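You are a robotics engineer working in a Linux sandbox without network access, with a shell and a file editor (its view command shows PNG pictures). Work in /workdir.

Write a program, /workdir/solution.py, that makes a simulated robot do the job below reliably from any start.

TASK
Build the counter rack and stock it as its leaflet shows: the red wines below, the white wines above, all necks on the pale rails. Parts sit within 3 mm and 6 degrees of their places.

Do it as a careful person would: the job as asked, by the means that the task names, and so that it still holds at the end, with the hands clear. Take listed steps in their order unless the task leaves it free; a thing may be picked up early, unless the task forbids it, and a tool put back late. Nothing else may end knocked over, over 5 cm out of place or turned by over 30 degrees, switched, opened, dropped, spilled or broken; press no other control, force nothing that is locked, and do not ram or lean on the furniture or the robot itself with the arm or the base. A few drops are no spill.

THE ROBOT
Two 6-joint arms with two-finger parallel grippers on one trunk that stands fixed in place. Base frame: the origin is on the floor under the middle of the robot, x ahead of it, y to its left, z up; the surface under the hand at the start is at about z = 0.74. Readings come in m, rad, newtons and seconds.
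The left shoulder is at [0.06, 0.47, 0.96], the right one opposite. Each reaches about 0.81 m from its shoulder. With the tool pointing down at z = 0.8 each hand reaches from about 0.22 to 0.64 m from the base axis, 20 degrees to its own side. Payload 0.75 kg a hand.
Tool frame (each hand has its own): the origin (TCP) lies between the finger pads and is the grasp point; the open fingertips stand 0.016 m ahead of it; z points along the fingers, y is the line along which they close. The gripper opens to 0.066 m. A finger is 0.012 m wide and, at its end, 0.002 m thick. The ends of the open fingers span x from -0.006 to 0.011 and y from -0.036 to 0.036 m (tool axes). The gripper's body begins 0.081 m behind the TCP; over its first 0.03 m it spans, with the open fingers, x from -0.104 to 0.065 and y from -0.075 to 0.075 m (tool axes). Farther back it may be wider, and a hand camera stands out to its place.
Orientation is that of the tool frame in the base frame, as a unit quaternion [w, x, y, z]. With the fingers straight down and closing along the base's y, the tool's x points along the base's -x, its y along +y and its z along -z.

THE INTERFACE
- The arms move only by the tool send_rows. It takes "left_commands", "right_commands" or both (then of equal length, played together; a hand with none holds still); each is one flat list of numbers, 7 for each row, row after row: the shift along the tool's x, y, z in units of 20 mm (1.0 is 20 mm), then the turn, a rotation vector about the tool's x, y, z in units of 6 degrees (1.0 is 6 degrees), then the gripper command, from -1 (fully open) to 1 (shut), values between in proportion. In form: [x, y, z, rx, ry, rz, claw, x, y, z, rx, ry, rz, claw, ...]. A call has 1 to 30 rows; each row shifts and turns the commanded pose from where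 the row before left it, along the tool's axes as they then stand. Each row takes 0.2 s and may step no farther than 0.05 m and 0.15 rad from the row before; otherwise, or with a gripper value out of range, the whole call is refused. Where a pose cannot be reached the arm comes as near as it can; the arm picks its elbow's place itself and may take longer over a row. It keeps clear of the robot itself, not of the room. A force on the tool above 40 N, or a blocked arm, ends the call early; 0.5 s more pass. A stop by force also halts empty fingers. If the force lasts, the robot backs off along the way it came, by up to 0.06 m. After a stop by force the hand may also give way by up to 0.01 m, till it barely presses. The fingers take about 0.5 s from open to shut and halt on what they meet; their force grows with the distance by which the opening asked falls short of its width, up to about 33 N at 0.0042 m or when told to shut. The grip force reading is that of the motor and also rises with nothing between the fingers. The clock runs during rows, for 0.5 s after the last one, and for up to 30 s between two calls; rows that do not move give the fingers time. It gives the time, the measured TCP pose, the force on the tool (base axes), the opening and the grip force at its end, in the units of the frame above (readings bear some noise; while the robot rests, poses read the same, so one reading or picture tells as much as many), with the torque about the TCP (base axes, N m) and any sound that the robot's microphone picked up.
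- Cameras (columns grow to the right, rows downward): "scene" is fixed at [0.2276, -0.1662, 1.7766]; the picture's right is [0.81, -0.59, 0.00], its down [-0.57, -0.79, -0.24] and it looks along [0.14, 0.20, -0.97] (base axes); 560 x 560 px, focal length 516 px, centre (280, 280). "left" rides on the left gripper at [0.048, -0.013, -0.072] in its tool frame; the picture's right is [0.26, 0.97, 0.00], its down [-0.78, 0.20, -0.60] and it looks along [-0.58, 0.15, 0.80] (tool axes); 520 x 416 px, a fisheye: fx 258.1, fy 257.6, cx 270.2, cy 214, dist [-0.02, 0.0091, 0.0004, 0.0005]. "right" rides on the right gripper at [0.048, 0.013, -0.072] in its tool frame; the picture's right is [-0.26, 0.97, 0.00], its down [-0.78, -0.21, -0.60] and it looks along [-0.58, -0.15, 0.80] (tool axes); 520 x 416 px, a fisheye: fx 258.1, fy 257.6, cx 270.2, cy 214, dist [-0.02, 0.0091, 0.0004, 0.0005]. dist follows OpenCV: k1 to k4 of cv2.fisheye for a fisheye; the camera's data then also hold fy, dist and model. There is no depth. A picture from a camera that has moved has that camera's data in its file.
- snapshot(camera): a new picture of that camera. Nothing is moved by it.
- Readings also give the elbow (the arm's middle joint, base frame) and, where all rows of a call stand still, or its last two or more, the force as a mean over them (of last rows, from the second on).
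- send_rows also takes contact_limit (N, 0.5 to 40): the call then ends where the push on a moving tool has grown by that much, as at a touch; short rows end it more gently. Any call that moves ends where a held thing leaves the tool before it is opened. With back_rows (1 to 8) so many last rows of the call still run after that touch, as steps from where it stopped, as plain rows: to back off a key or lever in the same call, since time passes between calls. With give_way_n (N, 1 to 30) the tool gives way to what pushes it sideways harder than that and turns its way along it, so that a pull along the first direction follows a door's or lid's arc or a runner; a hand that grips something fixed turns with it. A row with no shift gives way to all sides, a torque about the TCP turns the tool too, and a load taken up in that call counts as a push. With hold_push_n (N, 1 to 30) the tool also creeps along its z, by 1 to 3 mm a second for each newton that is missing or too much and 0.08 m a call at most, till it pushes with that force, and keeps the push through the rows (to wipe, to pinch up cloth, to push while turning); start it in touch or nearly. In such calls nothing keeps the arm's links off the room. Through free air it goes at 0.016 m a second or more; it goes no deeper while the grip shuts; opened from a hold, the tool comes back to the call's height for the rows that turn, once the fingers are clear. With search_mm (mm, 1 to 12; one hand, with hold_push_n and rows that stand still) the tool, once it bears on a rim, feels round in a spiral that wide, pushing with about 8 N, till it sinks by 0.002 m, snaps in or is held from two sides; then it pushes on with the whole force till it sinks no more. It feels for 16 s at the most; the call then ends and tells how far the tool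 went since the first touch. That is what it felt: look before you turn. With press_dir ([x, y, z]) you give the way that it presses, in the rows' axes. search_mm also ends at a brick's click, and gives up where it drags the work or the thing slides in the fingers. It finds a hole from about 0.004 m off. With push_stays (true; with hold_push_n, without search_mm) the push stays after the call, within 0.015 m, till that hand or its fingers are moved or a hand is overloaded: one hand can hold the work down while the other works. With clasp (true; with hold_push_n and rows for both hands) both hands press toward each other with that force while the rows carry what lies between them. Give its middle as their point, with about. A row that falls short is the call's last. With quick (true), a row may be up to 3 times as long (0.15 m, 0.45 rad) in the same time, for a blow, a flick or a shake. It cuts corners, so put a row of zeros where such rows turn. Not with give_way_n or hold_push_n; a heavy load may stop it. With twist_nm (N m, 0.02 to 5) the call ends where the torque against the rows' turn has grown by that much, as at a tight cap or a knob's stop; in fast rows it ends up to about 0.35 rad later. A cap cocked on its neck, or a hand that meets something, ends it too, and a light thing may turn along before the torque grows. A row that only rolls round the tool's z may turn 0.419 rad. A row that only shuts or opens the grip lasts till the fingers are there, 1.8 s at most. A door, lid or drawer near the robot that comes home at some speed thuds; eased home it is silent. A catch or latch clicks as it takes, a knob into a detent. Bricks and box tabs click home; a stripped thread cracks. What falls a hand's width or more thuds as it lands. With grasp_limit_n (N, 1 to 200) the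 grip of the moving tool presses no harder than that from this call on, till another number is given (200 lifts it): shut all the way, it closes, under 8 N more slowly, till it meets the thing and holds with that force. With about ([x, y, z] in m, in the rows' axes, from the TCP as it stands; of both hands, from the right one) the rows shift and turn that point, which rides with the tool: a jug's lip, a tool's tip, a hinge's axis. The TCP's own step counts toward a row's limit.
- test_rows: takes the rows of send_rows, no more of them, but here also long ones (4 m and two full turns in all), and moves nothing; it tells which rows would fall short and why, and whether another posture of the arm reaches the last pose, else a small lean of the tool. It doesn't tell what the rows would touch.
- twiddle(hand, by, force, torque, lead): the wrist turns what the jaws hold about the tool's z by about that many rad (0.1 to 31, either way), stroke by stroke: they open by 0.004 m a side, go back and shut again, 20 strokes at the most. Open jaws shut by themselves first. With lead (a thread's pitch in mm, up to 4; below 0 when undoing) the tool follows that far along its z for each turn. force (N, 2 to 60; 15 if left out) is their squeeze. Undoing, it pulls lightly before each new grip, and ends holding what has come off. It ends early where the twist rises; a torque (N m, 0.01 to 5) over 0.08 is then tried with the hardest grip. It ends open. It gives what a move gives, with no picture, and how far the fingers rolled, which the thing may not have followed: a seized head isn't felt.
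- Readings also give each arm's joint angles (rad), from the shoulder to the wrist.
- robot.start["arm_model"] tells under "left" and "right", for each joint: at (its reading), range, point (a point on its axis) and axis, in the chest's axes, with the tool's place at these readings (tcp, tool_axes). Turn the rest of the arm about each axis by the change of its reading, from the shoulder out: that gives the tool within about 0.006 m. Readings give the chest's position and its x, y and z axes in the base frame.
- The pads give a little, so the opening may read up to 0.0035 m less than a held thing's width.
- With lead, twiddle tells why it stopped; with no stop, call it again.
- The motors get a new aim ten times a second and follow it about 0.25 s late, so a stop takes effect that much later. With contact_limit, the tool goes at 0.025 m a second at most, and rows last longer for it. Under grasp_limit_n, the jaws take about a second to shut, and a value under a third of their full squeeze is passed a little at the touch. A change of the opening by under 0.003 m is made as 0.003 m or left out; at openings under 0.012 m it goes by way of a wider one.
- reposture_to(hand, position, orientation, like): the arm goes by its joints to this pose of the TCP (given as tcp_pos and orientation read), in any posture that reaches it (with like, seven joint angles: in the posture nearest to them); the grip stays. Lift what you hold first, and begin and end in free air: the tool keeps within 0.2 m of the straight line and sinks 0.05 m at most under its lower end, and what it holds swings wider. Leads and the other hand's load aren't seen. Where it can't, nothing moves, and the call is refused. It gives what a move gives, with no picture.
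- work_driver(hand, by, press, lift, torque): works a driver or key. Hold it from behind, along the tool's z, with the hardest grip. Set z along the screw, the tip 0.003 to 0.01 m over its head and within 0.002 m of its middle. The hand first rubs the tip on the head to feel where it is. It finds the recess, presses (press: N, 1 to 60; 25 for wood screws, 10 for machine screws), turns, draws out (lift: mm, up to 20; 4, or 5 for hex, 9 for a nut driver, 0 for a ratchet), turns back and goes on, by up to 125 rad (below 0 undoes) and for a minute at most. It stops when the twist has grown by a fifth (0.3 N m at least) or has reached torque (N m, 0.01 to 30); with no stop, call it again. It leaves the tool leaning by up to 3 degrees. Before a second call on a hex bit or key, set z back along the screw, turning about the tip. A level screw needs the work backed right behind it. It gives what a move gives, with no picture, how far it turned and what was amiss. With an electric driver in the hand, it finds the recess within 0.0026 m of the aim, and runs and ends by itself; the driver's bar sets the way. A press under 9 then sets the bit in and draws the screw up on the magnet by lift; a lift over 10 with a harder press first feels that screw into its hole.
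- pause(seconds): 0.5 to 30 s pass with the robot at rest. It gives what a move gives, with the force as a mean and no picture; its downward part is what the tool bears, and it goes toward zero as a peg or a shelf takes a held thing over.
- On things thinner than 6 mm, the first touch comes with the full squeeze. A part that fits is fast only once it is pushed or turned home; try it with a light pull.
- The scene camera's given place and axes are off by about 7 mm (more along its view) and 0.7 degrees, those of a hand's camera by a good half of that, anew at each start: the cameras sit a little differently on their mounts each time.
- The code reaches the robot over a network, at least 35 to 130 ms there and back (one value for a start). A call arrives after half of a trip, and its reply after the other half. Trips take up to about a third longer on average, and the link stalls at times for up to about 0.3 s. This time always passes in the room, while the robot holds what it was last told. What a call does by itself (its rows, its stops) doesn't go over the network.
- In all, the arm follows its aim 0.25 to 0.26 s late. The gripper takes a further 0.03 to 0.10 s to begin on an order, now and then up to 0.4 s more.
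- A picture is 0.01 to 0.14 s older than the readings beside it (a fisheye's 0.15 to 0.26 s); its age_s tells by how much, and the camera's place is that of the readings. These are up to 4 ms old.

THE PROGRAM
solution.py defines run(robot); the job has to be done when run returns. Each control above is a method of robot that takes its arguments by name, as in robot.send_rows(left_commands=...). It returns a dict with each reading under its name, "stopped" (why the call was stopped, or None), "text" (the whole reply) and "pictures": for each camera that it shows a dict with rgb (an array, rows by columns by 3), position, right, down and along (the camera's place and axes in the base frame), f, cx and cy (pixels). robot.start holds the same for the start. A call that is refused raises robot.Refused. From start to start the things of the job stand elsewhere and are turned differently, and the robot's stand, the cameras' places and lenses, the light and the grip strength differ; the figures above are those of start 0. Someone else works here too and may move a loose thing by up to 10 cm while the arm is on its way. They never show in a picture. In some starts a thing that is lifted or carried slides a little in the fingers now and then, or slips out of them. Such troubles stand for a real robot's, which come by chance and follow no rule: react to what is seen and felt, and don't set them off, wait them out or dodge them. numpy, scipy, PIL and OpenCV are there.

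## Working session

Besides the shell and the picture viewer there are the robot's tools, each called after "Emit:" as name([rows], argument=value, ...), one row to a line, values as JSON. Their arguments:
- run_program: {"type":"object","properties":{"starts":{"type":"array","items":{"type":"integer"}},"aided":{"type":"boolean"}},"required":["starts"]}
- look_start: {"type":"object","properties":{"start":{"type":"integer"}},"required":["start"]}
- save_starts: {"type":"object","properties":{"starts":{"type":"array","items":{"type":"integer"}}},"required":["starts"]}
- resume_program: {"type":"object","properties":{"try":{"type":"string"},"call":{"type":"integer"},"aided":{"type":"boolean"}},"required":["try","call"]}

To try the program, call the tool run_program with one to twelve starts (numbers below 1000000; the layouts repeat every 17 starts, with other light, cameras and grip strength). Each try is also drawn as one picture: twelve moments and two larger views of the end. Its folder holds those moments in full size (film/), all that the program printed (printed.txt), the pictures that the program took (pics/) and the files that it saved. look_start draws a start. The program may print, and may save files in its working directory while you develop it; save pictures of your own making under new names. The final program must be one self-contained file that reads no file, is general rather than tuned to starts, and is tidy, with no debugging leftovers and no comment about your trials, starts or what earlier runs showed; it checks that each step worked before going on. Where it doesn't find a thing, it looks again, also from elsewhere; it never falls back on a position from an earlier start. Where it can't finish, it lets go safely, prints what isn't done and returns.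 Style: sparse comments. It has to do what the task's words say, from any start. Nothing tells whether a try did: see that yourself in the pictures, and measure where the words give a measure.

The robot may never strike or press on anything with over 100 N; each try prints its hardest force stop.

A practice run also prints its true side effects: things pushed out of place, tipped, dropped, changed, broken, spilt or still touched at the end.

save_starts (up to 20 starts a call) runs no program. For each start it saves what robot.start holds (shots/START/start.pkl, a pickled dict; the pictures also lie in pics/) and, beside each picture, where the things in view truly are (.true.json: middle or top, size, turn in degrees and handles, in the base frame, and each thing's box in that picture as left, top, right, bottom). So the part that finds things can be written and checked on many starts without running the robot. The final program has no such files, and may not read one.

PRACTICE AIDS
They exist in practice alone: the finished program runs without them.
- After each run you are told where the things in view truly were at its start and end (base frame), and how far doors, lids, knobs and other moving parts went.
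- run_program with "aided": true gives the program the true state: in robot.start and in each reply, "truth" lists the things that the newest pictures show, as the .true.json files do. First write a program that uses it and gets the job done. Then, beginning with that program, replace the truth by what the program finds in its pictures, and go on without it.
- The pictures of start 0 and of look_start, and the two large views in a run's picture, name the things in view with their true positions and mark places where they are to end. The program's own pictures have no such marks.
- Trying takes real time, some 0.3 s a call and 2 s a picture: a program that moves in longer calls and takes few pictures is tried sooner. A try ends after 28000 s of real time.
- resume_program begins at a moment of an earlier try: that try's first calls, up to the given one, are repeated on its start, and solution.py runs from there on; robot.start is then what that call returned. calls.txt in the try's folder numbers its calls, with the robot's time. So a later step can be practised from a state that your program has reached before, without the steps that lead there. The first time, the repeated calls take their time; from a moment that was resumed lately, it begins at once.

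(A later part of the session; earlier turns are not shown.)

Emit:
run_program(starts=[200,201,202,203,204,205,206,207], aided=true)

```text
start 200: the program ran to its end; ended at 526 s after 422 calls; force stops 0; side effects: none; picture: runs/031_start200/film.png
truly, at the start (base frame, m): brass rack post middle [0.542, -0.022, 0.785], turned -118.0 degrees; brass rack post middle [0.535, -0.171, 0.785], turned -75.0 degrees; brass rack post middle [0.307, -0.105, 0.785], turned 20.0 degrees; brass rack post middle [0.499, -0.162, 0.785], turned -131.0 degrees; pale neck rail middle [0.584, -0.125, 0.764], turned -90.0 degrees; dark body rail middle [0.584, 0.125, 0.764], turned -90.0 degrees; sealed red quarter bottle middle [0.415, 0.245, 0.775], turned 90.0 degrees; sealed red quarter bottle middle [0.415, 0.333, 0.775], turned 90.0 degrees; sealed white quarter bottle middle [0.415, -0.245, 0.775], turned 90.0 degrees; sealed white quarter bottle middle [0.415, -0.333, 0.775], turned 90.0 degrees; bottle rack base middle [0.419, 0.0, 0.77], turned -90.0 degrees; counter rack work board middle [0.459, 0.0, 0.751], turned -90.0 degrees
truly, at the end (base frame, m): brass rack post middle [0.361, 0.089, 0.812], turned -79.0 degrees; brass rack post middle [0.362, -0.089, 0.812], turned -4.0 degrees; brass rack post middle [0.477, 0.09, 0.812], turned 11.0 degrees; brass rack post middle [0.477, -0.089, 0.812], turned -99.0 degrees; pale neck rail middle [0.361, 0.0, 0.849], turned -90.0 degrees; dark body rail middle [0.476, 0.001, 0.849], turned -90.0 degrees; sealed red quarter bottle middle [0.417, 0.036, 0.796], turned 90.0 degrees; sealed red quarter bottle middle [0.416, -0.036, 0.796], turned 90.0 degrees; sealed white quarter bottle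 middle [0.417, -0.036, 0.869], turned 90.0 degrees; sealed white quarter bottle middle [0.416, 0.036, 0.869], turned 90.0 degrees; chocolate carton middle [0.384, 0.745, 0.75], turned -90.0 degrees; sealed tea tin middle [0.504, 0.745, 0.751], turned -90.0 degrees
not done, still to be set: pale
sim 526 s, real 570 s, looks 175, troubles 0

start 201: the program ran to its end; ended at 667 s after 500 calls; force stops 0; side effects: none; picture: runs/031_start201/film.png
truly, at the start (base frame, m): brass rack post middle [0.577, 0.234, 0.785], turned 89.0 degrees; brass rack post middle [0.622, -0.146, 0.785], turned 179.0 degrees; brass rack post middle [0.303, -0.082, 0.785], turned -17.0 degrees; brass rack post middle [0.537, -0.329, 0.785], turned -110.0 degrees; pale neck rail middle [0.584, -0.175, 0.764], turned -90.0 degrees; dark body rail middle [0.617, 0.118, 0.764], turned 124.0 degrees; sealed red quarter bottle middle [0.415, 0.195, 0.775], turned 90.0 degrees; sealed red quarter bottle middle [0.415, 0.283, 0.775], turned 90.0 degrees; sealed white quarter bottle middle [0.415, -0.295, 0.775], turned 90.0 degrees; sealed white quarter bottle middle [0.415, -0.383, 0.775], turned 90.0 degrees; bottle rack base middle [0.419, -0.05, 0.77], turned -90.0 degrees; counter rack work board middle [0.459, -0.05, 0.751], turned -90.0 degrees
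truly, at the end (base frame, m): brass rack post middle [0.477, 0.038, 0.812], turned -16.0 degrees; brass rack post middle [0.362, 0.038, 0.812], turned -172.0 degrees; brass rack post middle [0.477, -0.14, 0.812], turned 23.0 degrees; brass rack post middle [0.361, -0.14, 0.812], turned -63.0 degrees; pale neck rail middle [0.361, -0.051, 0.849], turned -90.0 degrees; dark body rail middle [0.476, -0.051, 0.849], turned 90.0 degrees; sealed red quarter bottle middle [0.417, -0.087, 0.796], turned 90.0 degrees; sealed red quarter bottle middle [0.417, -0.016, 0.796], turned 90.0 degrees; sealed white quarter bottle middle [0.416, -0.087, 0.869], turned 90.0 degrees; sealed white quarter bottle middle [0.415, -0.015, 0.869], turned 90.0 degrees; chocolate carton middle [0.384, 0.695, 0.75], turned -90.0 degrees; sealed tea tin middle [0.504, 0.695, 0.751], turned -90.0 degrees
not done, still to be set: pale
sim 667 s, real 735 s, looks 210, troubles 0

start 202: the program ran to its end; ended at 768 s after 607 calls; force stops 0; side effects: none; picture: runs/031_start202/film.png
truly, at the start (base frame, m): brass rack post middle [0.499, 0.105, 0.785], turned 170.0 degrees; brass rack post middle [0.324, -0.225, 0.785], turned 25.0 degrees; brass rack post middle [0.303, 0.088, 0.785], turned 10.0 degrees; brass rack post middle [0.302, 0.012, 0.785], turned -171.0 degrees; pale neck rail middle [0.595, -0.082, 0.764], turned 48.0 degrees; dark body rail middle [0.602, 0.167, 0.764], turned -104.0 degrees; sealed red quarter bottle middle [0.415, 0.195, 0.775], turned 90.0 degrees; sealed red quarter bottle middle [0.415, 0.283, 0.775], turned 90.0 degrees; sealed white quarter bottle middle [0.415, -0.295, 0.775], turned 90.0 degrees; sealed white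 quarter bottle middle [0.415, -0.383, 0.775], turned 90.0 degrees; bottle rack base middle [0.419, -0.05, 0.77], turned -90.0 degrees; counter rack work board middle [0.459, -0.05, 0.751], turned -90.0 degrees
truly, at the end (base frame, m): brass rack post middle [0.362, 0.039, 0.812], turned 12.0 degrees; brass rack post middle [0.477, -0.139, 0.812], turned 117.0 degrees; pale neck rail middle [0.362, -0.05, 0.849], turned 90.0 degrees; dark body rail middle [0.477, -0.05, 0.849], turned -90.0 degrees; sealed red quarter bottle middle [0.418, -0.086, 0.796], turned 90.0 degrees; sealed red quarter bottle middle [0.417, -0.014, 0.796], turned 90.0 degrees; sealed white quarter bottle middle [0.418, -0.086, 0.869], turned 90.0 degrees; sealed white quarter bottle middle [0.417, -0.014, 0.869], turned 90.0 degrees; chocolate carton middle [0.384, 0.695, 0.75], turned -90.0 degrees; sealed tea tin middle [0.504, 0.695, 0.751], turned -90.0 degrees
the pale part does not go in
the rack is built and stocked
sim 768 s, real 831 s, looks 259, troubles 1

start 203: the program ran to its end; ended at 604 s after 464 calls; force stops 0; side effects: none; picture: runs/031_start203/film.png
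truly, at the start (base frame, m): brass rack post middle [0.308, 0.052, 0.785], turned -14.0 degrees; brass rack post middle [0.404, 0.091, 0.785], turned -154.0 degrees; brass rack post middle [0.406, 0.371, 0.749], turned -180.0 degrees; brass rack post middle [0.544, -0.201, 0.785], turned 4.0 degrees; pale neck rail middle [0.54, -0.064, 0.764], turned -88.0 degrees; dark body rail middle [0.596, 0.131, 0.764], turned 82.0 degrees; sealed red quarter bottle middle [0.415, 0.195, 0.775], turned 90.0 degrees; sealed red quarter bottle middle [0.415, 0.283, 0.775], turned 90.0 degrees; sealed white quarter bottle middle [0.415, -0.295, 0.775], turned 90.0 degrees; sealed white quarter bottle middle [0.415, -0.383, 0.775], turned 90.0 degrees; bottle rack base middle [0.419, -0.05, 0.77], turned -90.0 degrees; counter rack work board middle [0.459, -0.05, 0.751], turned -90.0 degrees
truly, at the end (base frame, m): brass rack post middle [0.477, -0.139, 0.812], turned -38.0 degrees; brass rack post middle [0.362, 0.039, 0.812], turned -169.0 degrees; brass rack post middle [0.477, 0.039, 0.812], turned -73.0 degrees; brass rack post middle [0.362, -0.139, 0.812], turned -11.0 degrees; pale neck rail middle [0.362, -0.05, 0.849], turned -90.0 degrees; dark body rail middle [0.477, -0.05, 0.849], turned 90.0 degrees; sealed red quarter bottle middle [0.418, -0.086, 0.796], turned 90.0 degrees; sealed red quarter bottle middle [0.417, -0.014, 0.796], turned 90.0 degrees; sealed white quarter bottle middle [0.417, -0.086, 0.869], turned 90.0 degrees; sealed white quarter bottle middle [0.418, -0.014, 0.869], turned 90.0 degrees; chocolate carton middle [0.384, 0.695, 0.75], turned -90.0 degrees; sealed tea tin middle [0.504, 0.695, 0.751], turned -90.0 degrees
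the rack is built and stocked
sim 604 s, real 645 s, looks 193, troubles 0

start 204: the program ran to its end; ended at 661 s after 494 calls; force stops 0; side effects: none; picture: runs/031_start204/film.png
truly, at the start (base frame, m): brass rack post middle [0.272, 0.117, 0.785], turned -86.0 degrees; brass rack post middle [0.485, -0.369, 0.785], turned 18.0 degrees; brass rack post middle [0.582, 0.113, 0.775], turned 65.0 degrees; brass rack post middle [0.529, -0.013, 0.785], turned 148.0 degrees; pale neck rail middle [0.565, -0.146, 0.764], turned -108.0 degrees; dark body rail middle [0.534, 0.125, 0.764], turned -90.0 degrees; sealed red quarter bottle middle [0.365, 0.245, 0.775], turned 90.0 degrees; sealed red quarter bottle middle [0.365, 0.333, 0.775], turned 90.0 degrees; sealed white quarter bottle middle [0.365, -0.245, 0.775], turned 90.0 degrees; sealed white quarter bottle middle [0.365, -0.333, 0.775], turned 90.0 degrees; bottle rack base middle [0.369, 0.0, 0.77], turned -90.0 degrees; counter rack work board middle [0.409, 0.0, 0.751], turned -90.0 degrees
truly, at the end (base frame, m): brass rack post middle [0.427, 0.089, 0.812], turned -126.0 degrees; brass rack post middle [0.426, -0.089, 0.812], turned 106.0 degrees; brass rack post middle [0.312, 0.089, 0.812], turned 164.0 degrees; pale neck rail middle [0.312, 0.0, 0.849], turned -90.0 degrees; dark body rail middle [0.427, 0.0, 0.849], turned -90.0 degrees; sealed red quarter bottle middle [0.368, 0.036, 0.796], turned 90.0 degrees; sealed red quarter bottle middle [0.368, -0.036, 0.796], turned 90.0 degrees; sealed white quarter bottle middle [0.368, -0.036, 0.869], turned 90.0 degrees; sealed white quarter bottle middle [0.366, 0.036, 0.869], turned 90.0 degrees;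 chocolate carton middle [0.334, 0.745, 0.75], turned -90.0 degrees; sealed tea tin middle [0.454, 0.745, 0.751], turned -90.0 degrees
the dark part is not where it should be
the left arm was stopped: the held thing left the tool
the rack is built and stocked
sim 661 s, real 658 s, looks 202, troubles 2

start 205: the program ran to its end; ended at 822 s after 605 calls; force stops 1, the hardest at 40 N; side effects: none; picture: runs/031_start205/film.png
truly, at the start (base frame, m): brass rack post middle [0.494, 0.045, 0.785], turned -85.0 degrees; brass rack post middle [0.525, -0.128, 0.785], turned 118.0 degrees; brass rack post middle [0.391, 0.293, 0.775], turned -27.0 degrees; brass rack post middle [0.386, -0.287, 0.785], turned 99.0 degrees; pale neck rail middle [0.658, -0.201, 0.751], turned -96.0 degrees; dark body rail middle [0.56, 0.118, 0.764], turned -96.0 degrees; sealed red quarter bottle middle [0.415, 0.145, 0.775], turned 90.0 degrees; sealed red quarter bottle middle [0.415, 0.233, 0.775], turned 90.0 degrees; sealed white quarter bottle middle [0.415, -0.345, 0.775], turned 90.0 degrees; sealed white quarter bottle middle [0.415, -0.433, 0.775], turned 90.0 degrees; bottle rack base middle [0.419, -0.1, 0.77], turned -90.0 degrees; counter rack work board middle [0.459, -0.1, 0.751], turned -90.0 degrees
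truly, at the end (base frame, m): brass rack post middle [0.362, -0.012, 0.812], turned 30.0 degrees; brass rack post middle [0.477, -0.189, 0.812], turned -136.0 degrees; pale neck rail middle [0.362, -0.101, 0.849], turned -90.0 degrees; dark body rail middle [0.477, -0.1, 0.849], turned -90.0 degrees; sealed red quarter bottle middle [0.418, -0.137, 0.796], turned 90.0 degrees; sealed red quarter bottle middle [0.417, -0.065, 0.796], turned 90.0 degrees; sealed white quarter bottle middle [0.416, -0.137, 0.869], turned 90.0 degrees; sealed white quarter bottle middle [0.417, -0.065, 0.869], turned 90.0 degrees; chocolate carton middle [0.384, 0.645, 0.75], turned -90.0 degrees; sealed tea tin middle [0.504, 0.645, 0.751], turned -90.0 degrees
the right arm was stopped: the force on the tool passed its limit at 40 N (the readings are from after the stop)
the rack is built and stocked
sim 821 s, real 863 s, looks 250, troubles 1

start 206: the program ran to its end; ended at 644 s after 529 calls; force stops 0; side effects: none; picture: runs/031_start206/film.png
truly, at the start (base frame, m): brass rack post middle [0.265, -0.104, 0.785], turned -17.0 degrees; brass rack post middle [0.36, -0.295, 0.785], turned -77.0 degrees; brass rack post middle [0.569, -0.088, 0.785], turned 31.0 degrees; brass rack post middle [0.501, -0.481, 0.785], turned -153.0 degrees; pale neck rail middle [0.562, -0.327, 0.764], turned 95.0 degrees; dark body rail middle [0.534, -0.025, 0.764], turned -90.0 degrees; sealed red quarter bottle middle [0.365, 0.095, 0.775], turned 90.0 degrees; sealed red quarter bottle middle [0.365, 0.183, 0.775], turned 90.0 degrees; sealed white quarter bottle middle [0.365, -0.395, 0.775], turned 90.0 degrees; sealed white quarter bottle middle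 [0.365, -0.483, 0.775], turned 90.0 degrees; bottle rack base middle [0.369, -0.15, 0.77], turned -90.0 degrees; counter rack work board middle [0.409, -0.15, 0.751], turned -90.0 degrees; counter rack leaflet middle [0.77, -0.05, 0.873], turned -105.0 degrees
truly, at the end (base frame, m): brass rack post middle [0.427, -0.239, 0.812], turned -115.0 degrees; brass rack post middle [0.427, -0.061, 0.812], turned 90.0 degrees; brass rack post middle [0.312, -0.061, 0.812], turned -79.0 degrees; pale neck rail middle [0.311, -0.15, 0.849], turned 90.0 degrees; dark body rail middle [0.427, -0.15, 0.849], turned -90.0 degrees; sealed red quarter bottle middle [0.368, -0.186, 0.796], turned 90.0 degrees; sealed red quarter bottle middle [0.366, -0.114, 0.796], turned 90.0 degrees; sealed white quarter bottle middle [0.367, -0.186, 0.869], turned 90.0 degrees; sealed white quarter bottle middle [0.367, -0.114, 0.869], turned 90.0 degrees; chocolate carton middle [0.334, 0.595, 0.75], turned -90.0 degrees; sealed tea tin middle [0.454, 0.595, 0.751], turned -90.0 degrees
not done, still to be set: pale
sim 644 s, real 746 s, looks 230, troubles 0

start 207: the program ran to its end; ended at 656 s after 496 calls; force stops 0; side effects: none; picture: runs/031_start207/film.png
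truly, at the start (base frame, m): brass rack post middle [0.598, 0.184, 0.785], turned 130.0 degrees; brass rack post middle [0.586, -0.413, 0.785], turned -38.0 degrees; brass rack post middle [0.361, -0.187, 0.785], turned -8.0 degrees; brass rack post middle [0.351, -0.044, 0.785], turned -156.0 degrees; pale neck rail middle [0.634, -0.225, 0.764], turned -90.0 degrees; dark body rail middle [0.634, 0.025, 0.764], turned -90.0 degrees; sealed red quarter bottle middle [0.465, 0.145, 0.775], turned 90.0 degrees; sealed red quarter bottle middle [0.465, 0.233, 0.775], turned 90.0 degrees; sealed white quarter bottle middle [0.465, -0.345, 0.775], turned 90.0 degrees; sealed white quarter bottle middle [0.465, -0.433, 0.775], turned 90.0 degrees; bottle rack base middle [0.469, -0.1, 0.77], turned -90.0 degrees; counter rack work board middle [0.509, -0.1, 0.751], turned -90.0 degrees
truly, at the end (base frame, m): brass rack post middle [0.413, -0.012, 0.812], turned 103.0 degrees; brass rack post middle [0.527, -0.19, 0.812], turned 19.0 degrees; brass rack post middle [0.412, -0.19, 0.812], turned 10.0 degrees; brass rack post middle [0.527, -0.012, 0.812], turned -67.0 degrees; pale neck rail middle [0.413, -0.101, 0.849], turned -90.0 degrees; dark body rail middle [0.527, -0.101, 0.849], turned -90.0 degrees; sealed red quarter bottle middle [0.469, -0.065, 0.796], turned 90.0 degrees; sealed red quarter bottle middle [0.468, -0.137, 0.796], turned 90.0 degrees; sealed white quarter bottle middle [0.468, -0.137, 0.869], turned 90.0 degrees; sealed white quarter bottle middle [0.468, -0.065, 0.869], turned 90.0 degrees; chocolate carton middle [0.434, 0.645, 0.75], turned -90.0 degrees; sealed tea tin middle [0.554, 0.645, 0.751], turned -90.0 degrees
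the rack is built and stocked
sim 655 s, real 705 s, looks 208, troubles 0
```

```bash
cd /workdir/runs && for s in 200 201 206 203; do echo == $s; grep -E "SURVEY|JUDGE|in rack|TROUBLE" 031_start$s/trace.txt | tail -14 | cut -c1-260; done
```

```text
== 200
 411.8 JUDGE pale [-0.1 0.2 -1.2] 0.3 deg seated
 452.1 JUDGE white [-0.3 0.4 0.8] 1.1 deg seated
 483.3 JUDGE white [-0.6 -0.4 0.3] 1.0 deg seated
 525.5 SURVEY 10 re[417 50 796] wh[416 -22 869] wh[415 50 869] re[416 -21 796] pa[362 14 849] da[475 15 849] po[361 103 813] po[476 104 813] po[476 -75 813] po[363 -76 813]
 525.5 JUDGE red [-0.0 0.8 -0.6] 0.4 deg seated
 525.5 JUDGE white [-0.6 -0.2 0.8] 0.4 deg seated
 525.5 JUDGE white [-0.3 -0.1 1.6] 0.1 deg seated
 525.5 JUDGE red [-0.6 -0.6 0.1] 0.4 deg seated
 525.5 JUDGE pale [1.7 -0.2 0.2] 3.1 deg NOT SEATED
 525.5 JUDGE dark [-0.3 0.2 -0.2] 0.2 deg seated
 525.5 JUDGE post [0.7 -0.5 0.0] 0.1 deg seated
 525.5 JUDGE post [0.2 0.2 0.0] 0.0 deg seated
 525.5 JUDGE post [0.7 0.1 0.0] 0.0 deg seated
 525.5 JUDGE post [2.4 -0.8 0.0] 0.0 deg seated
== 201
 556.8 JUDGE pale [0.0 0.3 -0.1] 0.2 deg seated
 592.2 JUDGE white [-0.1 -0.6 2.0] 0.7 deg seated
 623.6 JUDGE white [-0.0 -0.2 1.2] 0.5 deg seated
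 666.9 SURVEY 10 re[419 -72 796] wh[416 -72 869] re[419 -1 796] wh[415 0 869] pa[364 -36 849] da[477 -36 849] po[364 -126 813] po[478 53 812] po[364 53 813] po[478 -125 813]
 666.9 JUDGE red [-0.4 -0.6 -0.9] 0.2 deg seated
 666.9 JUDGE white [-0.8 -0.4 1.9] 0.4 deg seated
 666.9 JUDGE red [-0.2 0.6 -0.4] 0.4 deg seated
 666.9 JUDGE white [-0.5 -0.5 3.2] 0.2 deg seated
 666.9 JUDGE pale [1.7 0.2 -0.2] 3.0 deg NOT SEATED
 666.9 JUDGE dark [-0.3 0.3 0.0] 0.1 deg seated
 666.9 JUDGE post [1.8 -0.7 0.0] 0.0 deg seated
 666.9 JUDGE post [0.1 0.3 -0.0] 0.0 deg seated
 666.9 JUDGE post [0.9 -0.1 0.0] 0.2 deg seated
 666.9 JUDGE post [0.6 0.3 0.0] 0.0 deg seated
== 206
 535.5 JUDGE pale [-1.1 -0.3 0.1] 0.2 deg seated
 571.0 JUDGE white [0.7 0.3 1.0] 0.2 deg seated
 601.3 JUDGE white [0.4 0.4 0.1] 0.3 deg seated
 644.1 SURVEY 10 re[375 -189 796] wh[374 -189 869] wh[371 -117 869] re[373 -118 796] pa[320 -154 849] da[433 -153 849] po[431 -64 813] po[317 -65 813] po[320 -243 813] po[435 -241 813]
 644.1 JUDGE red [-0.5 -0.8 -1.2] 0.3 deg seated
 644.1 JUDGE white [-0.4 -0.1 0.6] 0.5 deg seated
 644.1 JUDGE white [-0.8 -0.7 1.8] 0.7 deg seated
 644.1 JUDGE red [0.0 1.0 0.3] 0.6 deg seated
 644.1 JUDGE pale [2.0 0.2 -0.3] 3.0 deg NOT SEATED
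 644.1 JUDGE dark [-0.1 -0.2 -0.3] 0.1 deg seated
 644.1 JUDGE post [-0.0 -0.6 0.0] 0.0 deg seated
 644.1 JUDGE post [0.4 0.0 0.0] 0.0 deg seated
 644.1 JUDGE post [0.7 0.2 0.0] 0.1 deg seated
 644.1 JUDGE post [0.6 0.0 0.0] 0.0 deg seated
== 203
 489.4 JUDGE dark [-0.1 -0.4 -0.4] 0.3 deg seated
 529.4 JUDGE white [0.2 -0.2 -0.5] 0.9 deg seated
 560.7 JUDGE white [0.5 -0.1 0.5] 0.5 deg seated
 604.0 SURVEY 10 re[433 -89 796] wh[431 -90 869] re[432 -19 796] wh[431 -17 869] pa[376 -54 849] da[491 -54 849] po[491 -143 813] po[377 35 812] po[376 -143 813] po[491 35 812]
 604.0 JUDGE red [-0.3 -1.3 -1.1] 0.3 deg seated
 604.0 JUDGE white [-0.6 -0.9 1.3] 0.3 deg seated
 604.0 JUDGE red [-0.3 -0.1 0.4] 0.4 deg seated
 604.0 JUDGE white [-0.5 -1.1 1.1] 0.2 deg seated
 604.0 JUDGE pale [-0.5 0.8 0.1] 0.1 deg seated
 604.0 JUDGE dark [-0.7 1.0 -0.0] 0.1 deg seated
 604.0 JUDGE post [-0.0 0.9 0.0] 0.0 deg seated
 604.0 JUDGE post [-0.2 0.0 -0.0] 0.0 deg seated
 604.0 JUDGE post [-0.4 0.7 0.0] 0.0 deg seated
 604.0 JUDGE post [-0.4 0.7 -0.0] 0.0 deg seated
```

```bash
cd /workdir/dev && cat t54.py && python t54.py 031
```

```text
import sys,glob,re,numpy as np
R=[]
for f in sorted(sum((glob.glob(f'/workdir/runs/{p}*/trace.txt') for p in sys.argv[1:]),[])):
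    on=False
    for l in open(f):
        if 'TAKE' in l: kind=l.split()[2]+' '+l.split()[3][0]
        if 'PUT slot' in l and kind.split()[0] in('red','white'): on=True;held=[];after=[];tz=re.search(r'tool z \[(.*?)\]',l).group(1)
        if not on: continue
        m=re.search(r'err\[(\S+) ',l)
        if m: (held if ' held ' in l else after).append(float(m.group(1)))
        if 'OFF' in l: off=float(re.search(r'OFF \[(\S+)',l).group(1))
        if 'TROUBLE' in l: on=False
        if 'JUDGE' in l:
            j=-float(re.search(r'(\S+)\]',l).group(1));on=False
            print(f.split('/')[-2][4:],kind,'z',tz,'| hand %.1f err %.1f | after %.1f err %.1f | true %.1f'%(off,np.mean(held[-2:]),j,after[-1],j-after[-1]))
            R.append([np.mean(held[-2:]),after[-1],j-after[-1],j-after[-1]-off+held[-1]])
R=np.array(R);print(R.mean(0),R.std(0),np.corrcoef(R[:,0],R[:,1])[0,1])
start200 red l z 0.12 -0.42 -0.90 | hand -0.4 err 0.8 | after -0.5 err 0.8 | true -1.3
start200 red l z 0.11 -0.22 -0.97 | hand 0.1 err 0.5 | after -0.0 err 0.3 | true -0.3
start200 white r z 0.19 0.38 -0.90 | hand -0.4 err -0.2 | after -0.8 err -0.6 | true -0.2
start200 white r z 0.11 0.21 -0.97 | hand -0.5 err -0.1 | after -0.3 err 0.1 | true -0.4
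start201 red l z 0.32 -0.15 -0.94 | hand 1.1 err 0.3 | after 0.7 err -0.0 | true 0.7
start201 red r z 0.20 0.14 -0.97 | hand 0.0 err 0.1 | after -0.1 err 0.1 | true -0.2
start201 red l z 0.10 -0.41 -0.91 | hand -0.0 err 0.4 | after -0.3 err 0.1 | true -0.4
start201 white r z 0.11 0.20 -0.97 | hand -1.1 err 0.1 | after -2.0 err 0.3 | true -2.3
start201 white r z -0.01 0.16 -0.99 | hand -0.8 err 0.9 | after -1.2 err 0.1 | true -1.3
start202 red l z 0.31 -0.12 -0.94 | hand 0.5 err -0.3 | after 0.3 err -0.5 | true 0.8
start202 red r z 0.22 0.15 -0.97 | hand 0.3 err -0.5 | after 0.3 err -0.4 | true 0.7
start202 red l z 0.11 -0.27 -0.96 | hand -0.5 err 0.1 | after -1.3 err -1.0 | true -0.3
start202 white r z 0.20 0.20 -0.96 | hand -0.4 err -0.3 | after -1.0 err -0.8 | true -0.2
start202 white r z 0.02 0.15 -0.99 | hand 0.4 err -0.3 | after 0.2 err -0.4 | true 0.6
start203 red l z 0.31 -0.15 -0.94 | hand 0.1 err 0.3 | after -0.4 err -0.2 | true -0.2
start203 red r z 0.22 0.14 -0.97 | hand 0.3 err -0.7 | after 0.4 err -0.3 | true 0.7
start203 red l z 0.21 -0.21 -0.96 | hand -0.5 err 0.7 | after -0.8 err -0.5 | true -0.3
start203 white r z 0.21 0.21 -0.95 | hand -0.3 err 0.6 | after 0.5 err 1.1 | true -0.6
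start203 white r z 0.00 0.14 -0.99 | hand -0.3 err 0.9 | after -0.5 err 0.8 | true -1.3
start204 red l z 0.12 -0.20 -0.97 | hand 0.6 err 0.2 | after 0.6 err -0.1 | true 0.7
start204 red l z 0.01 -0.15 -0.99 | hand 0.2 err -0.6 | after 0.4 err -0.3 | true 0.7
start204 white r z 0.11 0.27 -0.96 | hand -0.9 err 0.4 | after -1.1 err 0.2 | true -1.3
start204 white r z -0.00 0.15 -0.99 | hand 1.2 err 0.5 | after 1.1 err 0.4 | true 0.7
start205 red l z 0.41 -0.28 -0.87 | hand 0.8 err 0.1 | after 0.5 err -0.2 | true 0.7
start205 red r z 0.10 0.07 -0.99 | hand 0.8 err -0.1 | after 1.2 err 0.5 | true 0.7
start205 red l z 0.11 -0.48 -0.87 | hand -0.4 err 1.0 | after -0.7 err 0.7 | true -1.4
start205 white r z 0.11 0.06 -0.99 | hand -0.3 err -0.1 | after -0.5 err -0.2 | true -0.3
start205 white r z 0.01 0.13 -0.99 | hand -0.6 err 0.6 | after -0.9 err 0.4 | true -1.3
start206 red r z 0.12 0.40 -0.91 | hand 0.2 err 0.3 | after 0.8 err 0.7 | true 0.1
start206 red l z 0.22 -0.47 -0.85 | hand -0.7 err -0.2 | after -0.9 err -0.2 | true -0.7
start206 white r z -0.10 0.06 -0.99 | hand -0.8 err -0.9 | after -1.0 err -1.3 | true 0.3
start206 white r z -0.10 0.13 -0.99 | hand -0.1 err 0.9 | after -0.1 err 0.9 | true -1.0
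start207 red l z 0.32 -0.46 -0.83 | hand -1.0 err 0.2 | after -1.4 err -0.1 | true -1.3
start207 red r z 0.21 0.07 -0.98 | hand 0.0 err 0.1 | after 0.0 err 0.2 | true -0.2
start207 red l z 0.32 -0.50 -0.81 | hand 1.0 err -0.8 | after -0.3 err -1.1 | true 0.8
start207 white r z 0.21 0.14 -0.97 | hand -0.3 err 0.2 | after -0.3 err 0.0 | true -0.3
start207 white r z -0.00 0.15 -0.99 | hand 0.0 err 0.2 | after 0.2 err 0.6 | true -0.4
[ 0.1472973   0.0027027  -0.25135135 -0.05675676] [0.4836441  0.55967485 0.80020998 0.28902496] 0.7314089048566604
```

```bash
cd /workdir/dev && cat t45.py; python t45.py 031 | cut -c1-150
```

```text
import sys,glob,re
# at each release of a pinned part or bottle: last OFF line and true tilt
for f in sorted(sum((glob.glob(f'/workdir/runs/{p}*/trace.txt') for p in sys.argv[1:]),[])):
    print(f.split('/')[-2]);out=[];on=False
    for l in open(f):
        if 'TAKE' in l: kind=l.split()[2]+' '+l.split()[3][0]
        if 'PUT' in l: on=True;s='';ups=0;tilt='?'
        if not on: continue
        if ' tilt ' in l: tilt=l.split()[-1];tilt=min(int(tilt),180-int(tilt))
        if 'OFF' in l: off=re.search(r'OFF (.*) miss (\S+) turn (\S+)',l).groups()
        if 'LINE UP' in l: s+=' |'
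        if 'SINK' in l: s+=' m'+off[1]
        if 'SUNK' in l: s+=' >'+l.split()[-1]
        if ' grip ' in l and 'TAKE' not in l or 'TROUBLE' in l:
            print('  ',kind,s,'end',off[0],'turn',off[2],'true',tilt,'TROUBLE'*('TROUBLE' in l));on=False
031_start200
   red l  | m1.1 >0.7 end [-0.4 -0.5 0.7 -0.4 0.2 0.7] turn 0.4 true 89 
   red l  | m1.8 >0.2 end [0.1 -0.1 -0.1 0.1 0.1 0.2] turn 0.2 true 90 
   post r  | m1.7 >0.5 end [-0.2 -0.3 0.5] turn 0.6 true 0 
   post l  | m0.4 >0.4 end [-0.1 0.4 0.4] turn 0.5 true 0 
   post r  | m0.7 >0.6 end [0.2 0.4 0.6] turn 1.1 true 1 
   post r  | m0.9 >0.6 end [0.4 0.4 0.6] turn 1.1 true 1 
   dark l  | m2.0 >0.5 end [0.6 0.3 0.5 0.9 0.3 0.3] turn 0.2 true 1 
   pale r  | m1.4 >-1.5 end [1.4 -0.0 -1.5 1.5 -0.0 -1.7] turn 0.4 true 0 
   white r  | m0.6 >1.4 end [-0.4 -0.7 1.4 -0.4 -0.4 0.1] turn 0.7 true 90 
   white r  | m0.4 >0.7 end [-0.5 0.4 0.7 -0.5 0.5 0.4] turn 0.2 true 90 
031_start201
   post r  | m0.9 >-0.1 end [0.3 0.2 -0.1] turn 0.1 true 1 
   red l  | m1.4 >1.6 end [1.1 0.1 1.2 1.1 0.5 1.6] turn 0.3 true 90 
   red r  | m0.8 >1.0 end [0.0 -0.3 1.0 0.0 -0.2 0.8] turn 0.1 true 90 
   red l  | m0.7 >1.6 | m0.4 >1.4 end [-0.0 -0.7 0.4 -0.0 0.3 1.4] turn 0.7 true 90 
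   post r  | m1.0 >0.1 end [0.2 -0.1 0.1] turn 0.7 true 1 
   post l  | m0.0 >0.6 | m1.7 >0.7 end [-0.0 -0.1 0.7] turn 1.1 true 1 
   post r  | m1.7 >0.1 end [-0.4 -0.6 0.1] turn 0.5 true 0 
   post r  | m0.7 >12.9 | m1.0 >0.6 | m0.9 >0.1 end [-0.2 0.3 0.1] turn 0.8 true 1 
   dark l  | m1.0 >1.0 end [-0.1 -0.6 1.0 -0.5 -0.6 -0.4] turn 0.5 true 1 
   pale r  | m1.8 >-0.4 end [0.4 0.0 -0.4 0.5 0.0 -0.4] turn 0.3 true 0 
   white r  | m1.6 >0.7 end [-1.1 0.1 0.2 -1.1 0.1 0.7] turn 0.3 true 90 
   white r  | m0.7 >1.3 end [-0.8 -0.0 0.5 -0.8 -0.2 1.3] turn 0.4 true 90 
031_start202
   red l  | m1.2 >2.2 end [0.5 -0.1 2.2 0.5 0.1 0.2] turn 1.0 true 90 
   red r  | m0.4 >1.5 end [0.3 0.0 0.4 0.3 -0.2 1.5] turn 0.6 true 90 
   red l  | m1.3 >1.4 end [-0.5 -0.3 0.8 -0.5 0.3 1.4] turn 0.5 true 90 
   post r  | m1.0 >0.2 end [-0.5 -0.4 0.2] turn 1.0 true 1 
   post r  | m1.5 >0.5 end [-0.4 -0.2 0.5] turn 1.0 true 1 
   post l  | m0.7 >0.5 end [-0.2 -0.4 0.5] turn 0.8 true 1 
   post l  | m0.8 >-0.1 end [-0.3 -0.2 -0.1] turn 1.1 true 1 
   pale r  | m0.7 >14.1 | m1.8 >15.0 | m0.4 >15.2 | m1.7 >15.2 | m1.3 >15.6 | m2.1 >15.4 | m1.0 >14.9 | m1.7 >15.0 | m2.4 >14.9 end [-1.9 1.4 11.7 -1.
   pale r  | m0.3 >-0.1 end [0.5 -0.0 -0.1 0.5 -0.0 -0.1] turn 0.1 true 1 
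   dark l  | m1.9 >0.3 end [-0.2 -0.2 -0.3 0.2 -0.2 0.3] turn 0.3 true 1 
   pale r  | m1.9 >-0.9 end [0.4 0.3 -0.9 0.2 0.3 -1.0] turn 0.2 true 1 
   white r  | m1.2 >1.1 end [-0.4 0.3 1.1 -0.4 0.4 0.1] turn 0.5 true 90 
   white r  | m1.1 >0.9 end [0.4 0.2 0.3 0.4 -0.2 0.9] turn 0.3 true 90 
031_start203
   red l  | m0.3 >1.9 end [0.1 0.1 0.5 0.1 -0.1 1.9] turn 0.7 true 90 
   red r  | m0.8 >1.2 end [0.3 -0.5 0.5 0.3 -0.6 1.2] turn 0.4 true 90 
   red l  | m0.7 >0.6 end [-0.5 0.3 0.1 -0.5 0.3 0.6] turn 0.3 true 90 
   post l  | m1.9 >12.2 | m0.5 >0.5 end [0.3 0.5 0.5] turn 0.7 true 1 
   post r  | m0.3 >-0.0 end [-0.5 -0.0 -0.0] turn 0.3 true 0 
   post r  | m1.4 >0.0 end [-0.1 -0.2 0.0] turn 0.5 true 0 
   post l  | m2.1 >0.7 | m1.6 >0.8 end [-0.0 -0.0 0.8] turn 0.5 true 1 
   pale r  | m1.4 >0.2 end [0.5 0.3 -0.2 1.6 0.3 0.2] turn 0.4 true 1 
   dark l  | m1.3 >0.6 end [-0.2 -0.4 0.6 -0.3 -0.4 0.3] turn 0.6 true 1 
   white r  | m1.0 >0.4 end [-0.3 0.1 0.3 -0.3 -0.3 0.4] turn 0.2 true 90 
   white r  | m1.2 >0.6 end [-0.3 -0.5 0.3 -0.3 -0.1 0.6] turn 0.3 true 90 
031_start204
   red l  | m0.3 >0.6 end [0.6 -0.4 0.6 0.6 -0.5 0.5] turn 0.1 true 90 
   red l  | m1.3 >0.3 end [0.2 0.9 -0.3 0.2 0.1 0.3] turn 0.5 true 90 
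   post r  | m0.7 >0.4 end [-0.2 -0.3 0.4] turn 0.5 true 1 
   post l  | m0.6 >1.0 | m0.9 >0.5 end [0.1 -0.6 0.5] turn 0.4 true 1 
   post l  | m1.0 >0.4 end [0.2 -0.4 0.4] turn 0.3 true 0 
   post r  | m0.6 >0.1 | m1.7 >0.2 | m0.4 >0.0 end [-0.5 0.1 0.0] turn 0.7 true 1 
   dark l  end [-0.5 0.1 0.0] turn 0.7 true ? TROUBLE
   dark l  | m0.9 >0.5 end [-0.3 0.2 -0.6 -0.5 0.2 0.5] turn 0.4 true 0 
   pale r  | m1.5 >0.6 end [0.9 1.0 -0.4 0.7 1.0 0.6] turn 0.4 true 1 
   white r  | m0.8 >0.4 end [-0.9 -0.1 0.4 -0.9 -0.0 0.3] turn 0.1 true 90 
   white r  | m0.3 >0.7 end [1.2 0.7 0.7 1.2 0.7 0.4] turn 0.2 true 90 
031_start205
   post r  | m0.6 >0.2 end [-0.1 0.2 0.2] turn 0.5 true 1 
   red l  | m1.2 >1.9 end [0.8 -0.1 0.8 0.8 0.6 1.9] turn 0.6 true 90 
   red r  | m1.3 >1.4 end [0.8 -0.4 0.5 0.8 -0.0 1.4] turn 0.4 true 90 
   red l  | m0.7 >1.7 end [-0.4 -0.7 -0.0 -0.4 0.9 1.7] turn 1.2 true 90 
   post l  | m0.4 >0.3 | m0.6 >0.7 | m1.8 >0.4 end [-0.0 0.3 0.4] turn 0.3 true 0 
   post l  | m0.6 >0.1 | m0.5 >0.1 end [0.1 -0.2 0.1] turn 0.7 true 1 
   post r  | m1.0 >0.5 end [-0.0 0.2 0.5] turn 0.3 true 0 
   post r  | m0.2 >0.2 end [-0.3 -0.3 0.2] turn 0.5 true 1 
   dark l  | m2.0 >1.7 | m1.8 >0.0 end [-0.1 0.2 0.0 -0.4 0.2 -0.2] turn 0.3 true 0 
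   pale l  | m2.1 >12.7 | m1.4 >-0.2 end [-0.2 1.1 -0.2 0.9 1.1 -0.7] turn 0.4 true 0 
   white r  | m0.7 >1.0 end [-0.3 0.2 1.0 -0.3 -0.1 1.0] turn 0.1 true 90 
   white r  | m1.6 >1.3 end [-0.6 0.2 0.5 -0.6 -0.1 1.3] turn 0.4 true 90 
031_start206
   post r  | m0.8 >0.4 | m1.4 >0.7 | m0.5 >0.7 end [-0.1 -0.2 0.7] turn 0.8 true 1 
   red r  | m1.2 >1.6 end [0.2 0.5 0.4 0.3 -0.7 1.6] turn 0.9 true 90 
   red l  | m1.2 >2.1 end [-0.7 -0.6 0.3 -0.7 0.5 2.1] turn 1.0 true 90 
   post r  | m0.6 >0.4 end [-0.1 0.0 0.4] turn 0.5 true 0 
   post r  | m1.8 >0.4 end [-0.3 -0.1 0.4] turn 0.4 true 0 
   post r  | m1.1 >0.3 | m1.1 >0.4 end [0.1 0.2 0.4] turn 0.5 true 1 
   post r  | m0.8 >-0.0 end [0.1 -0.1 -0.0] turn 0.5 true 0 
   dark r  | m1.1 >1.0 end [-0.1 0.4 1.0 0.0 0.4 0.7] turn 0.3 true 1 
   pale r  | m1.6 >1.5 | m0.7 >0.7 end [-0.5 -0.6 0.1 -1.2 -0.6 0.7] turn 0.3 true 3 
   white r  | m0.5 >0.5 end [-0.8 -0.3 0.5 -0.8 -0.2 -0.2] turn 0.3 true 90 
   white r  | m0.5 >0.8 end [-0.1 -0.3 0.8 -0.1 0.0 0.3] turn 0.3 true 90 
031_start207
   red l  | m1.5 >2.0 end [-1.0 -0.1 0.3 -0.9 0.7 2.0] turn 0.9 true 90 
   red r  | m1.0 >1.0 end [0.0 -0.1 0.7 0.0 -0.4 1.0] turn 0.2 true 90 
   red l  | m1.8 >4.5 end [1.0 -0.3 0.8 1.1 1.2 4.5] turn 2.0 true 90 
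   post r  | m2.2 >0.7 | m1.1 >0.3 | m2.0 >0.3 end [-0.4 -0.0 0.3] turn 0.8 true 1 
   post l  | m2.1 >1.1 | m1.2 >0.9 end [-0.1 0.2 0.9] turn 0.9 true 1 
   post r  | m0.8 >0.6 | m1.4 >0.6 end [-0.4 -0.4 0.6] turn 1.1 true 0 
   post r  | m1.0 >0.1 end [-0.3 -0.1 0.1] turn 0.9 true 1 
   pale r  | m1.0 >0.3 end [0.3 0.3 0.3 -0.3 0.3 -0.8] turn 0.4 true 1 
   dark l  | m1.9 >0.7 end [0.0 0.2 0.7 -0.4 0.2 -0.5] turn 0.4 true 1 
   white r  | m0.9 >1.3 end [-0.3 0.2 0.3 -0.3 0.6 1.3] turn 0.5 true 90 
   white r  | m1.3 >0.5 end [0.0 -0.0 0.5 0.0 -0.0 0.2] turn 0.1 true 90 
```

```bash
cd /workdir/runs && awk '/TAKE pale/{c++} c==1' 031_start202/trace.txt | grep -v follow | grep -v STEP | head -48 | cut -c1-230
```

```text
 337.3 TAKE pale right cost 3.5 [0.599 -0.083 0.763] -> [0.366 -0.053 0.849] grip [0 1 12] tool z [0.23 0.40 -0.89] x [-0.63 -0.63 -0.45] 
 350.4 look 98 c247 r 0.2s d[1.5 2.2 -1.0][0.6 -0.1 0.2] board 0.62 base 0.22/9 focus 0.69/149 moved[0.6 0.9 -1.1] err[0.0 1.7 -2.0] tilt 0
 351.8 look 99 c249 r 0.2s d[0.1 0.2 -0.4][0.0 0.0 0.0] board 0.64 base 0.18/8 focus 0.71/148 moved[-0.2 0.2 -0.1] err[-0.2 1.9 -2.1] tilt 0
 353.9   settled [-0.0 -1.1 0.6]
 355.3 look 100 c252 r 0.2s d[0.7 -0.7 0.7][-0.1 -0.1 0.3] board 0.73 base 0.26/18 focus 0.66/138 moved[0.2 -0.8 1.0] err[-0.0 1.1 -1.1] tilt 0
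 358.7   settled [0.7 0.1 0.3]
 360.1 grip 0.0 -> 21.5
 364.9 look 101 c258 r 0.2s d[-0.4 0.9 -1.5][0.0 0.1 -0.1] board 0.63 base 0.23/5 held 0.67/137 slid[-1.6 -0.1 -2.0][-2.2 -0.1 0.9] err[-0.6 2.2 -1.3] tilt 6
 364.9 PUT slot cost 0.4 [0.366 -0.053 0.849] tool z [-0.02 0.46 -0.89]
 369.3 look 102 c260 r 0.2s d[0.7 -1.2 0.1][-0.1 -0.0 0.2] board 0.74 base 0.46/88 held 0.71/138 slid[-0.0 -0.1 -0.0][0.1 -0.1 -0.0] err[-1.8 0.8 -0.0] tilt 0
 369.3   OFF [1.1 -0.9 44.8 0.4 -0.9 45.2] miss 2.5 turn 0.3 aside [0.0 0.0]
 369.3   LINE UP
 371.4 look 103 c262 r 0.2s d[0.2 -0.5 0.3][0.1 -0.1 0.1] board 0.72 base 0.54/84 held 0.65/138 slid[0.0 -0.0 -0.0][-0.0 0.0 0.0] err[-1.1 0.4 0.6] tilt 0
 371.4   OFF [-0.1 -0.4 28.5 -1.0 -0.4 28.7] miss 2.0 turn 0.3 aside [0.0 0.0]
 372.8 look 104 c264 r 0.2s d[-0.4 -0.5 -0.4][-0.0 0.1 -0.0] board 0.70 base 0.42/81 held 0.68/138 slid[-0.0 0.0 0.0][-0.1 0.0 0.0] err[-3.6 0.3 -0.1] tilt 0
 372.8   OFF [-0.9 0.5 23.6 -1.3 0.5 24.2] miss 2.5 turn 0.2 aside [0.0 0.0]
 374.1 look 105 c266 r 0.2s d[0.5 -0.3 0.5][0.1 0.1 -0.2] board 0.65 base 0.46/77 held 0.69/138 slid[0.0 0.0 -0.0][-0.2 0.1 0.2] err[-3.9 -0.4 0.7] tilt 0
 374.1   OFF [-1.1 -0.4 20.9 -1.7 -0.4 20.6] miss 3.1 turn 0.2 aside [0.0 0.0]
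 375.4 look 106 c268 r 0.8s d[0.1 -0.3 0.1][-0.1 0.0 -0.1] board 0.65 base 0.35/74 held 0.69/137 slid[-0.0 -0.0 0.0][0.2 -0.1 -0.1] err[-5.4 -0.6 0.2] tilt 1
 375.4   OFF [0.0 0.2 16.4 0.3 0.2 16.0] miss 0.7 turn 0.2 aside [0.0 0.0]
 375.4   SINK
 377.3 look 107 c270 r 0.8s d[0.2 -0.5 -0.3][0.0 0.2 -0.1] board 0.65 base 0.37/74 held 0.69/140 slid[-0.0 0.0 0.0][-0.0 -0.5 0.1] err[-5.2 -0.4 0.7] tilt 0
 377.3   OFF [0.2 -0.6 13.5 0.5 -0.6 13.9] miss 1.4 turn 0.2 aside [0.0 0.0]
 379.2 look 108 c272 r 0.2s d[0.1 -0.4 0.4][-0.0 0.1 -0.1] board 0.65 base 0.44/75 held 0.69/139 slid[0.0 -0.0 -0.0][-0.2 0.4 0.1] err[-4.7 0.1 0.9] tilt 0
 379.2   OFF [0.6 0.8 13.7 1.0 0.8 14.1] miss 2.4 turn 0.2 aside [0.0 0.0]
 379.2   RESTED lean [0.8 0.8]
 379.2   SUNK 14.1
 379.2   LINE UP
 381.2 look 109 c274 r 0.2s d[1.2 -0.3 1.3][0.2 -0.1 -0.1] board 0.66 base 0.46/83 held 0.67/138 slid[-0.0 -0.0 -0.0][0.1 -0.1 -0.0] err[-4.7 -0.1 1.5] tilt 0
 381.2   OFF [-0.9 -1.5 29.4 -1.4 -1.5 29.5] miss 2.5 turn 0.2 aside [-0.5 -0.5]
 382.5 look 110 c276 r 0.2s d[-0.5 -0.8 -1.5][-0.2 0.3 0.1] board 0.64 base 0.42/82 held 0.68/139 slid[0.0 0.0 0.0][-0.3 0.0 0.1] err[-4.0 -0.7 1.0] tilt 1
 382.5   OFF [-1.2 -2.2 25.6 -0.4 -2.3 24.3] miss 3.4 turn 0.5 aside [-0.5 -0.5]
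 383.8 look 111 c278 r 0.2s d[0.3 0.0 0.5][0.1 0.1 -0.1] board 0.64 base 0.44/78 held 0.69/139 slid[0.0 -0.0 -0.0][0.0 0.0 -0.0] err[-3.6 -0.6 1.5] tilt 1
 383.8   OFF [-0.6 -1.2 22.8 -0.2 -1.2 22.1] miss 1.4 turn 0.4 aside [-0.5 -0.5]
 385.2 look 112 c280 r 0.2s d[-0.2 -0.2 -0.0][-0.0 0.0 0.0] board 0.60 base 0.44/76 held 0.68/139 slid[-0.0 -0.0 0.0][0.1 -0.0 -0.1] err[-5.6 -0.3 1.6] tilt 0
 385.2   OFF [-0.6 0.1 19.6 -0.1 0.1 19.5] miss 1.3 turn 0.3 aside [-0.5 -0.5]
 386.5 look 113 c282 r 0.2s d[0.5 -0.1 0.4][0.0 -0.0 -0.1] board 0.58 base 0.42/75 held 0.68/140 slid[0.0 0.0 0.0][-0.2 -0.0 0.1] err[-4.3 -0.3 1.3] tilt 0
 386.5   OFF [0.7 1.2 17.2 1.2 1.2 17.5] miss 4.3 turn 0.3 aside [-0.5 -0.5]
 387.8 look 114 c284 r 0.2s d[0.1 -0.8 0.1][-0.0 0.1 -0.1] board 0.58 base 0.49/72 held 0.67/139 slid[-0.0 0.0 -0.0][0.1 -0.0 -0.0] err[-4.1 -1.0 1.9] tilt 1
 387.8   OFF [-0.2 -0.6 15.0 -1.5 -0.6 14.8] miss 1.8 turn 0.4 aside [-0.5 -0.5]
 387.8   SINK
 389.2 look 115 c286 r 0.2s d[-0.4 -0.4 -0.6][-0.0 0.1 -0.1] board 0.62 base 0.51/72 held 0.68/141 slid[0.0 -0.0 0.0][0.0 -0.1 0.0] err[-5.0 -0.3 1.6] tilt 0
 389.2   OFF [-0.3 0.0 14.2 -1.3 0.0 15.0] miss 1.7 turn 0.4 aside [-0.5 -0.5]
 389.2   RESTED lean [-0.1 0.4]
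 389.2   SUNK 15.0
 389.2   LINE UP
 391.2 look 116 c288 r 0.2s d[0.6 -0.6 0.1][-0.0 0.1 -0.1] board 0.59 base 0.47/96 held 0.68/145 slid[1.0 -0.0 2.2][-0.3 -0.4 0.2] err[-4.0 -1.2 0.2] tilt 0
 391.2   OFF [2.7 -0.9 26.8 2.0 -0.9 27.5] miss 3.5 turn 0.3 aside [1.0 0.0]
```

```bash
cd /workdir/runs && grep -n -B22 -A12 "STOPPED" 031_start205/trace.txt | cut -c1-230; grep -B6 -A3 "TROUBLE the dark" 031_start204/trace.txt | cut -c1-230
```

```text
724- 521.4   OFF [-0.4 0.3 0.2 0.2 0.2 3.1] miss 0.8 turn 0.9 aside [0.0 0.0]
725- 521.4   STEP 0.0 push 0.4
726- 522.8    follow 1 miss [0.1 -0.1 -1.5] [0 3 -2 0 0 0] F [-2 3 4] w 21.1
727- 522.8 look 171 c410 l 0.3s d[-0.5 0.1 -0.6][0.0 0.2 0.1] board 0.71 base 0.70/147 held 0.65/176 slid[0.8 -0.0 -1.3][0.1 1.2 0.1] err[-0.5 0.2 -0.1] tilt 0
728- 522.8   OFF [-0.1 0.2 0.0 -0.4 0.2 -0.2] miss 0.9 turn 0.3 aside [0.0 0.0]
729- 522.8   RESTED lean [0.1 0.2]
730- 522.8   SUNK 0.0
731- 525.1 grip 36.1 -> 36.0
732- 527.6    follow 7 miss [-0.3 -0.7 1.7] [-0 -0 -5 -3 4 0] F [2 -2 -6] w 36.0
733- 527.6 look 172 c413 l 0.3s d[-0.0 0.1 -0.2][0.0 0.0 -0.0] board 0.77 base 0.58/254 focus 0.67/230 moved[-0.1 0.2 -0.3] err[-0.5 0.4 -0.3] tilt 0
734- 527.6 JUDGE dark [-0.0 0.5 -0.3] 0.4 deg seated
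735- 527.6 TAKE pale right cost 4.8 [0.657 -0.209 0.751] -> [0.337 0.107 0.945] grip [11 72 0] tool z [0.14 0.14 -0.98] x [-0.08 -0.98 -0.16] 
736- 537.9    follow 28 miss [-1.4 -2.4 -0.3] [-1 -11 11 -2 -3 -3] F [5 4 1] w 36.0
737- 543.3    follow 22 miss [-0.4 1.4 -0.7] [2 -1 4 3 -6 -2] F [-20 -6 2] w 41.1
738- 543.3 look 173 c416 r 0.7s d[-11.7 -53.0 3.0][-1.3 2.8 0.2] board 0.04 base 0.00/0 focus 0.68/225 moved[-0.6 -4.4 -0.0] err[-15.6 -53.3 -0.0] tilt 90
739- 546.4    follow 7 miss [-1.8 0.1 0.7] [1 -12 22 0 -9 -4] F [-23 -8 1] w 41.1
740- 546.4 look 174 c418 r 0.2s d[-1.0 -7.1 3.0][0.3 -0.3 -0.2] board 0.04 base 0.00/1 focus 0.66/251 moved[3.2 3.2 0.0] err[-12.4 -50.2 -0.0] tilt 90
741- 548.0    follow 2 miss [-0.5 -1.6 -1.3] [-2 -4 13 -1 -6 -1] F [-25 -9 2] w 41.1
742- 549.6    follow 4 miss [0.6 1.1 0.5] [2 10 -22 -3 13 1] F [-23 -7 3] w 41.1
743- 549.6   settled [0.5 1.5 2.5]
744- 551.0    follow 3 miss [0.2 -1.1 -0.3] [-2 -0 2 2 -0 -3] F [-9 -4 3] w 41.1
745- 551.0 look 175 c422 r 0.4s d[-0.8 -12.7 -0.3][1.8 -1.0 0.4] board 0.11 base 0.00/0 focus 0.66/234 moved[2.3 -1.1 0.0] err[-10.2 -51.2 -0.0] tilt 90
746: 552.7 STOPPED stopped in row 2 (right hand): the force on the tool passed its limit at 40 N (the readings are from after the stop); the commanded pose is now the measured one
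747- 552.7 TROUBLE the right arm was stopped: the force on the tool passed its limit at 40 N (the readings are from after the stop)
748- 552.7 FREE HANDS
749- 554.1 grip 56.1 -> 56.1
750- 556.6    follow 7 miss [2.0 2.6 24.3] [2 -40 5 2 -1 -1] F [31 10 -1] w 56.1
751- 562.2    follow 23 miss [-1.7 4.1 -14.3] [-22 -13 60 38 -53 -24] F [7 -7 2] w 56.1
752- 568.3    follow 25 miss [2.5 -2.8 0.3] [-0 18 -32 4 13 1] F [-9 12 -3] w 66.0
753- 571.3    follow 9 miss [3.0 -0.2 0.7] [3 8 -15 1 3 4] F [0 -0 2] w 66.0
754- 573.9    follow 7 miss [-0.3 -0.6 3.4] [-1 -5 -2 -0 1 0] F [19 -13 4] w 66.0
755- 577.1    follow 10 miss [1.1 -0.4 -0.3] [1 1 -1 -1 -4 -4] F [9 -6 -1] w 66.0
756- 577.1 look 176 c428 l 0.2s d[-0.2 -0.1 -0.1][-0.1 0.2 0.1] board 0.78 base 0.65/280
757- 577.1 look 177 c430 l 0.2s d[-1.3 -0.6 0.1][0.1 -0.2 -0.1] board 0.80 base 0.53/119
758- 577.1 look 178 c432 l 0.1s d[0.6 0.3 -1.0][0.2 -0.1 0.1] board 0.81 base 0.00/0
 342.5 look 121 c290 r 0.2s d[-0.0 0.3 -0.2][-0.0 0.0 -0.0] board 0.79 base 0.62/268 focus 0.77/65 moved[-0.5 0.2 -0.3] err[-0.2 0.3 0.2] tilt 0
 342.5 JUDGE post [-0.5 0.4 -0.3] 0.2 deg seated
 342.5 TAKE dark left cost 0.9 [0.526 0.122 0.764] -> [0.418 -0.003 0.849] grip [0 -1 12] tool z [-0.00 -0.31 -0.95] x [0.00 0.95 -0.31] 
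 348.6    follow 24 miss [-0.3 1.7 0.4] [2 -9 7 2 -4 3] F [8 -7 2] w 32.0
 354.4    follow 24 miss [0.1 -2.2 0.6] [-2 3 -7 -3 1 -2] F [-13 8 3] w 35.0
 354.4 look 122 c293 l 0.8s d[0.2 0.3 -0.3][0.1 0.1 0.1] board 0.75 base 0.64/170 focus 0.35/185 moved[0.2 -11.3 -0.0] err[0.2 -71.9 -0.0] tilt 0
 354.4 TROUBLE the dark part is not where it should be
 354.4 FREE HANDS
 356.4 grip 50.0 -> 49.9
 358.6    follow 7 miss [0.6 0.2 0.3] [-0 -2 2 4 -4 -3] F [3 -2 -7] w 49.9
```

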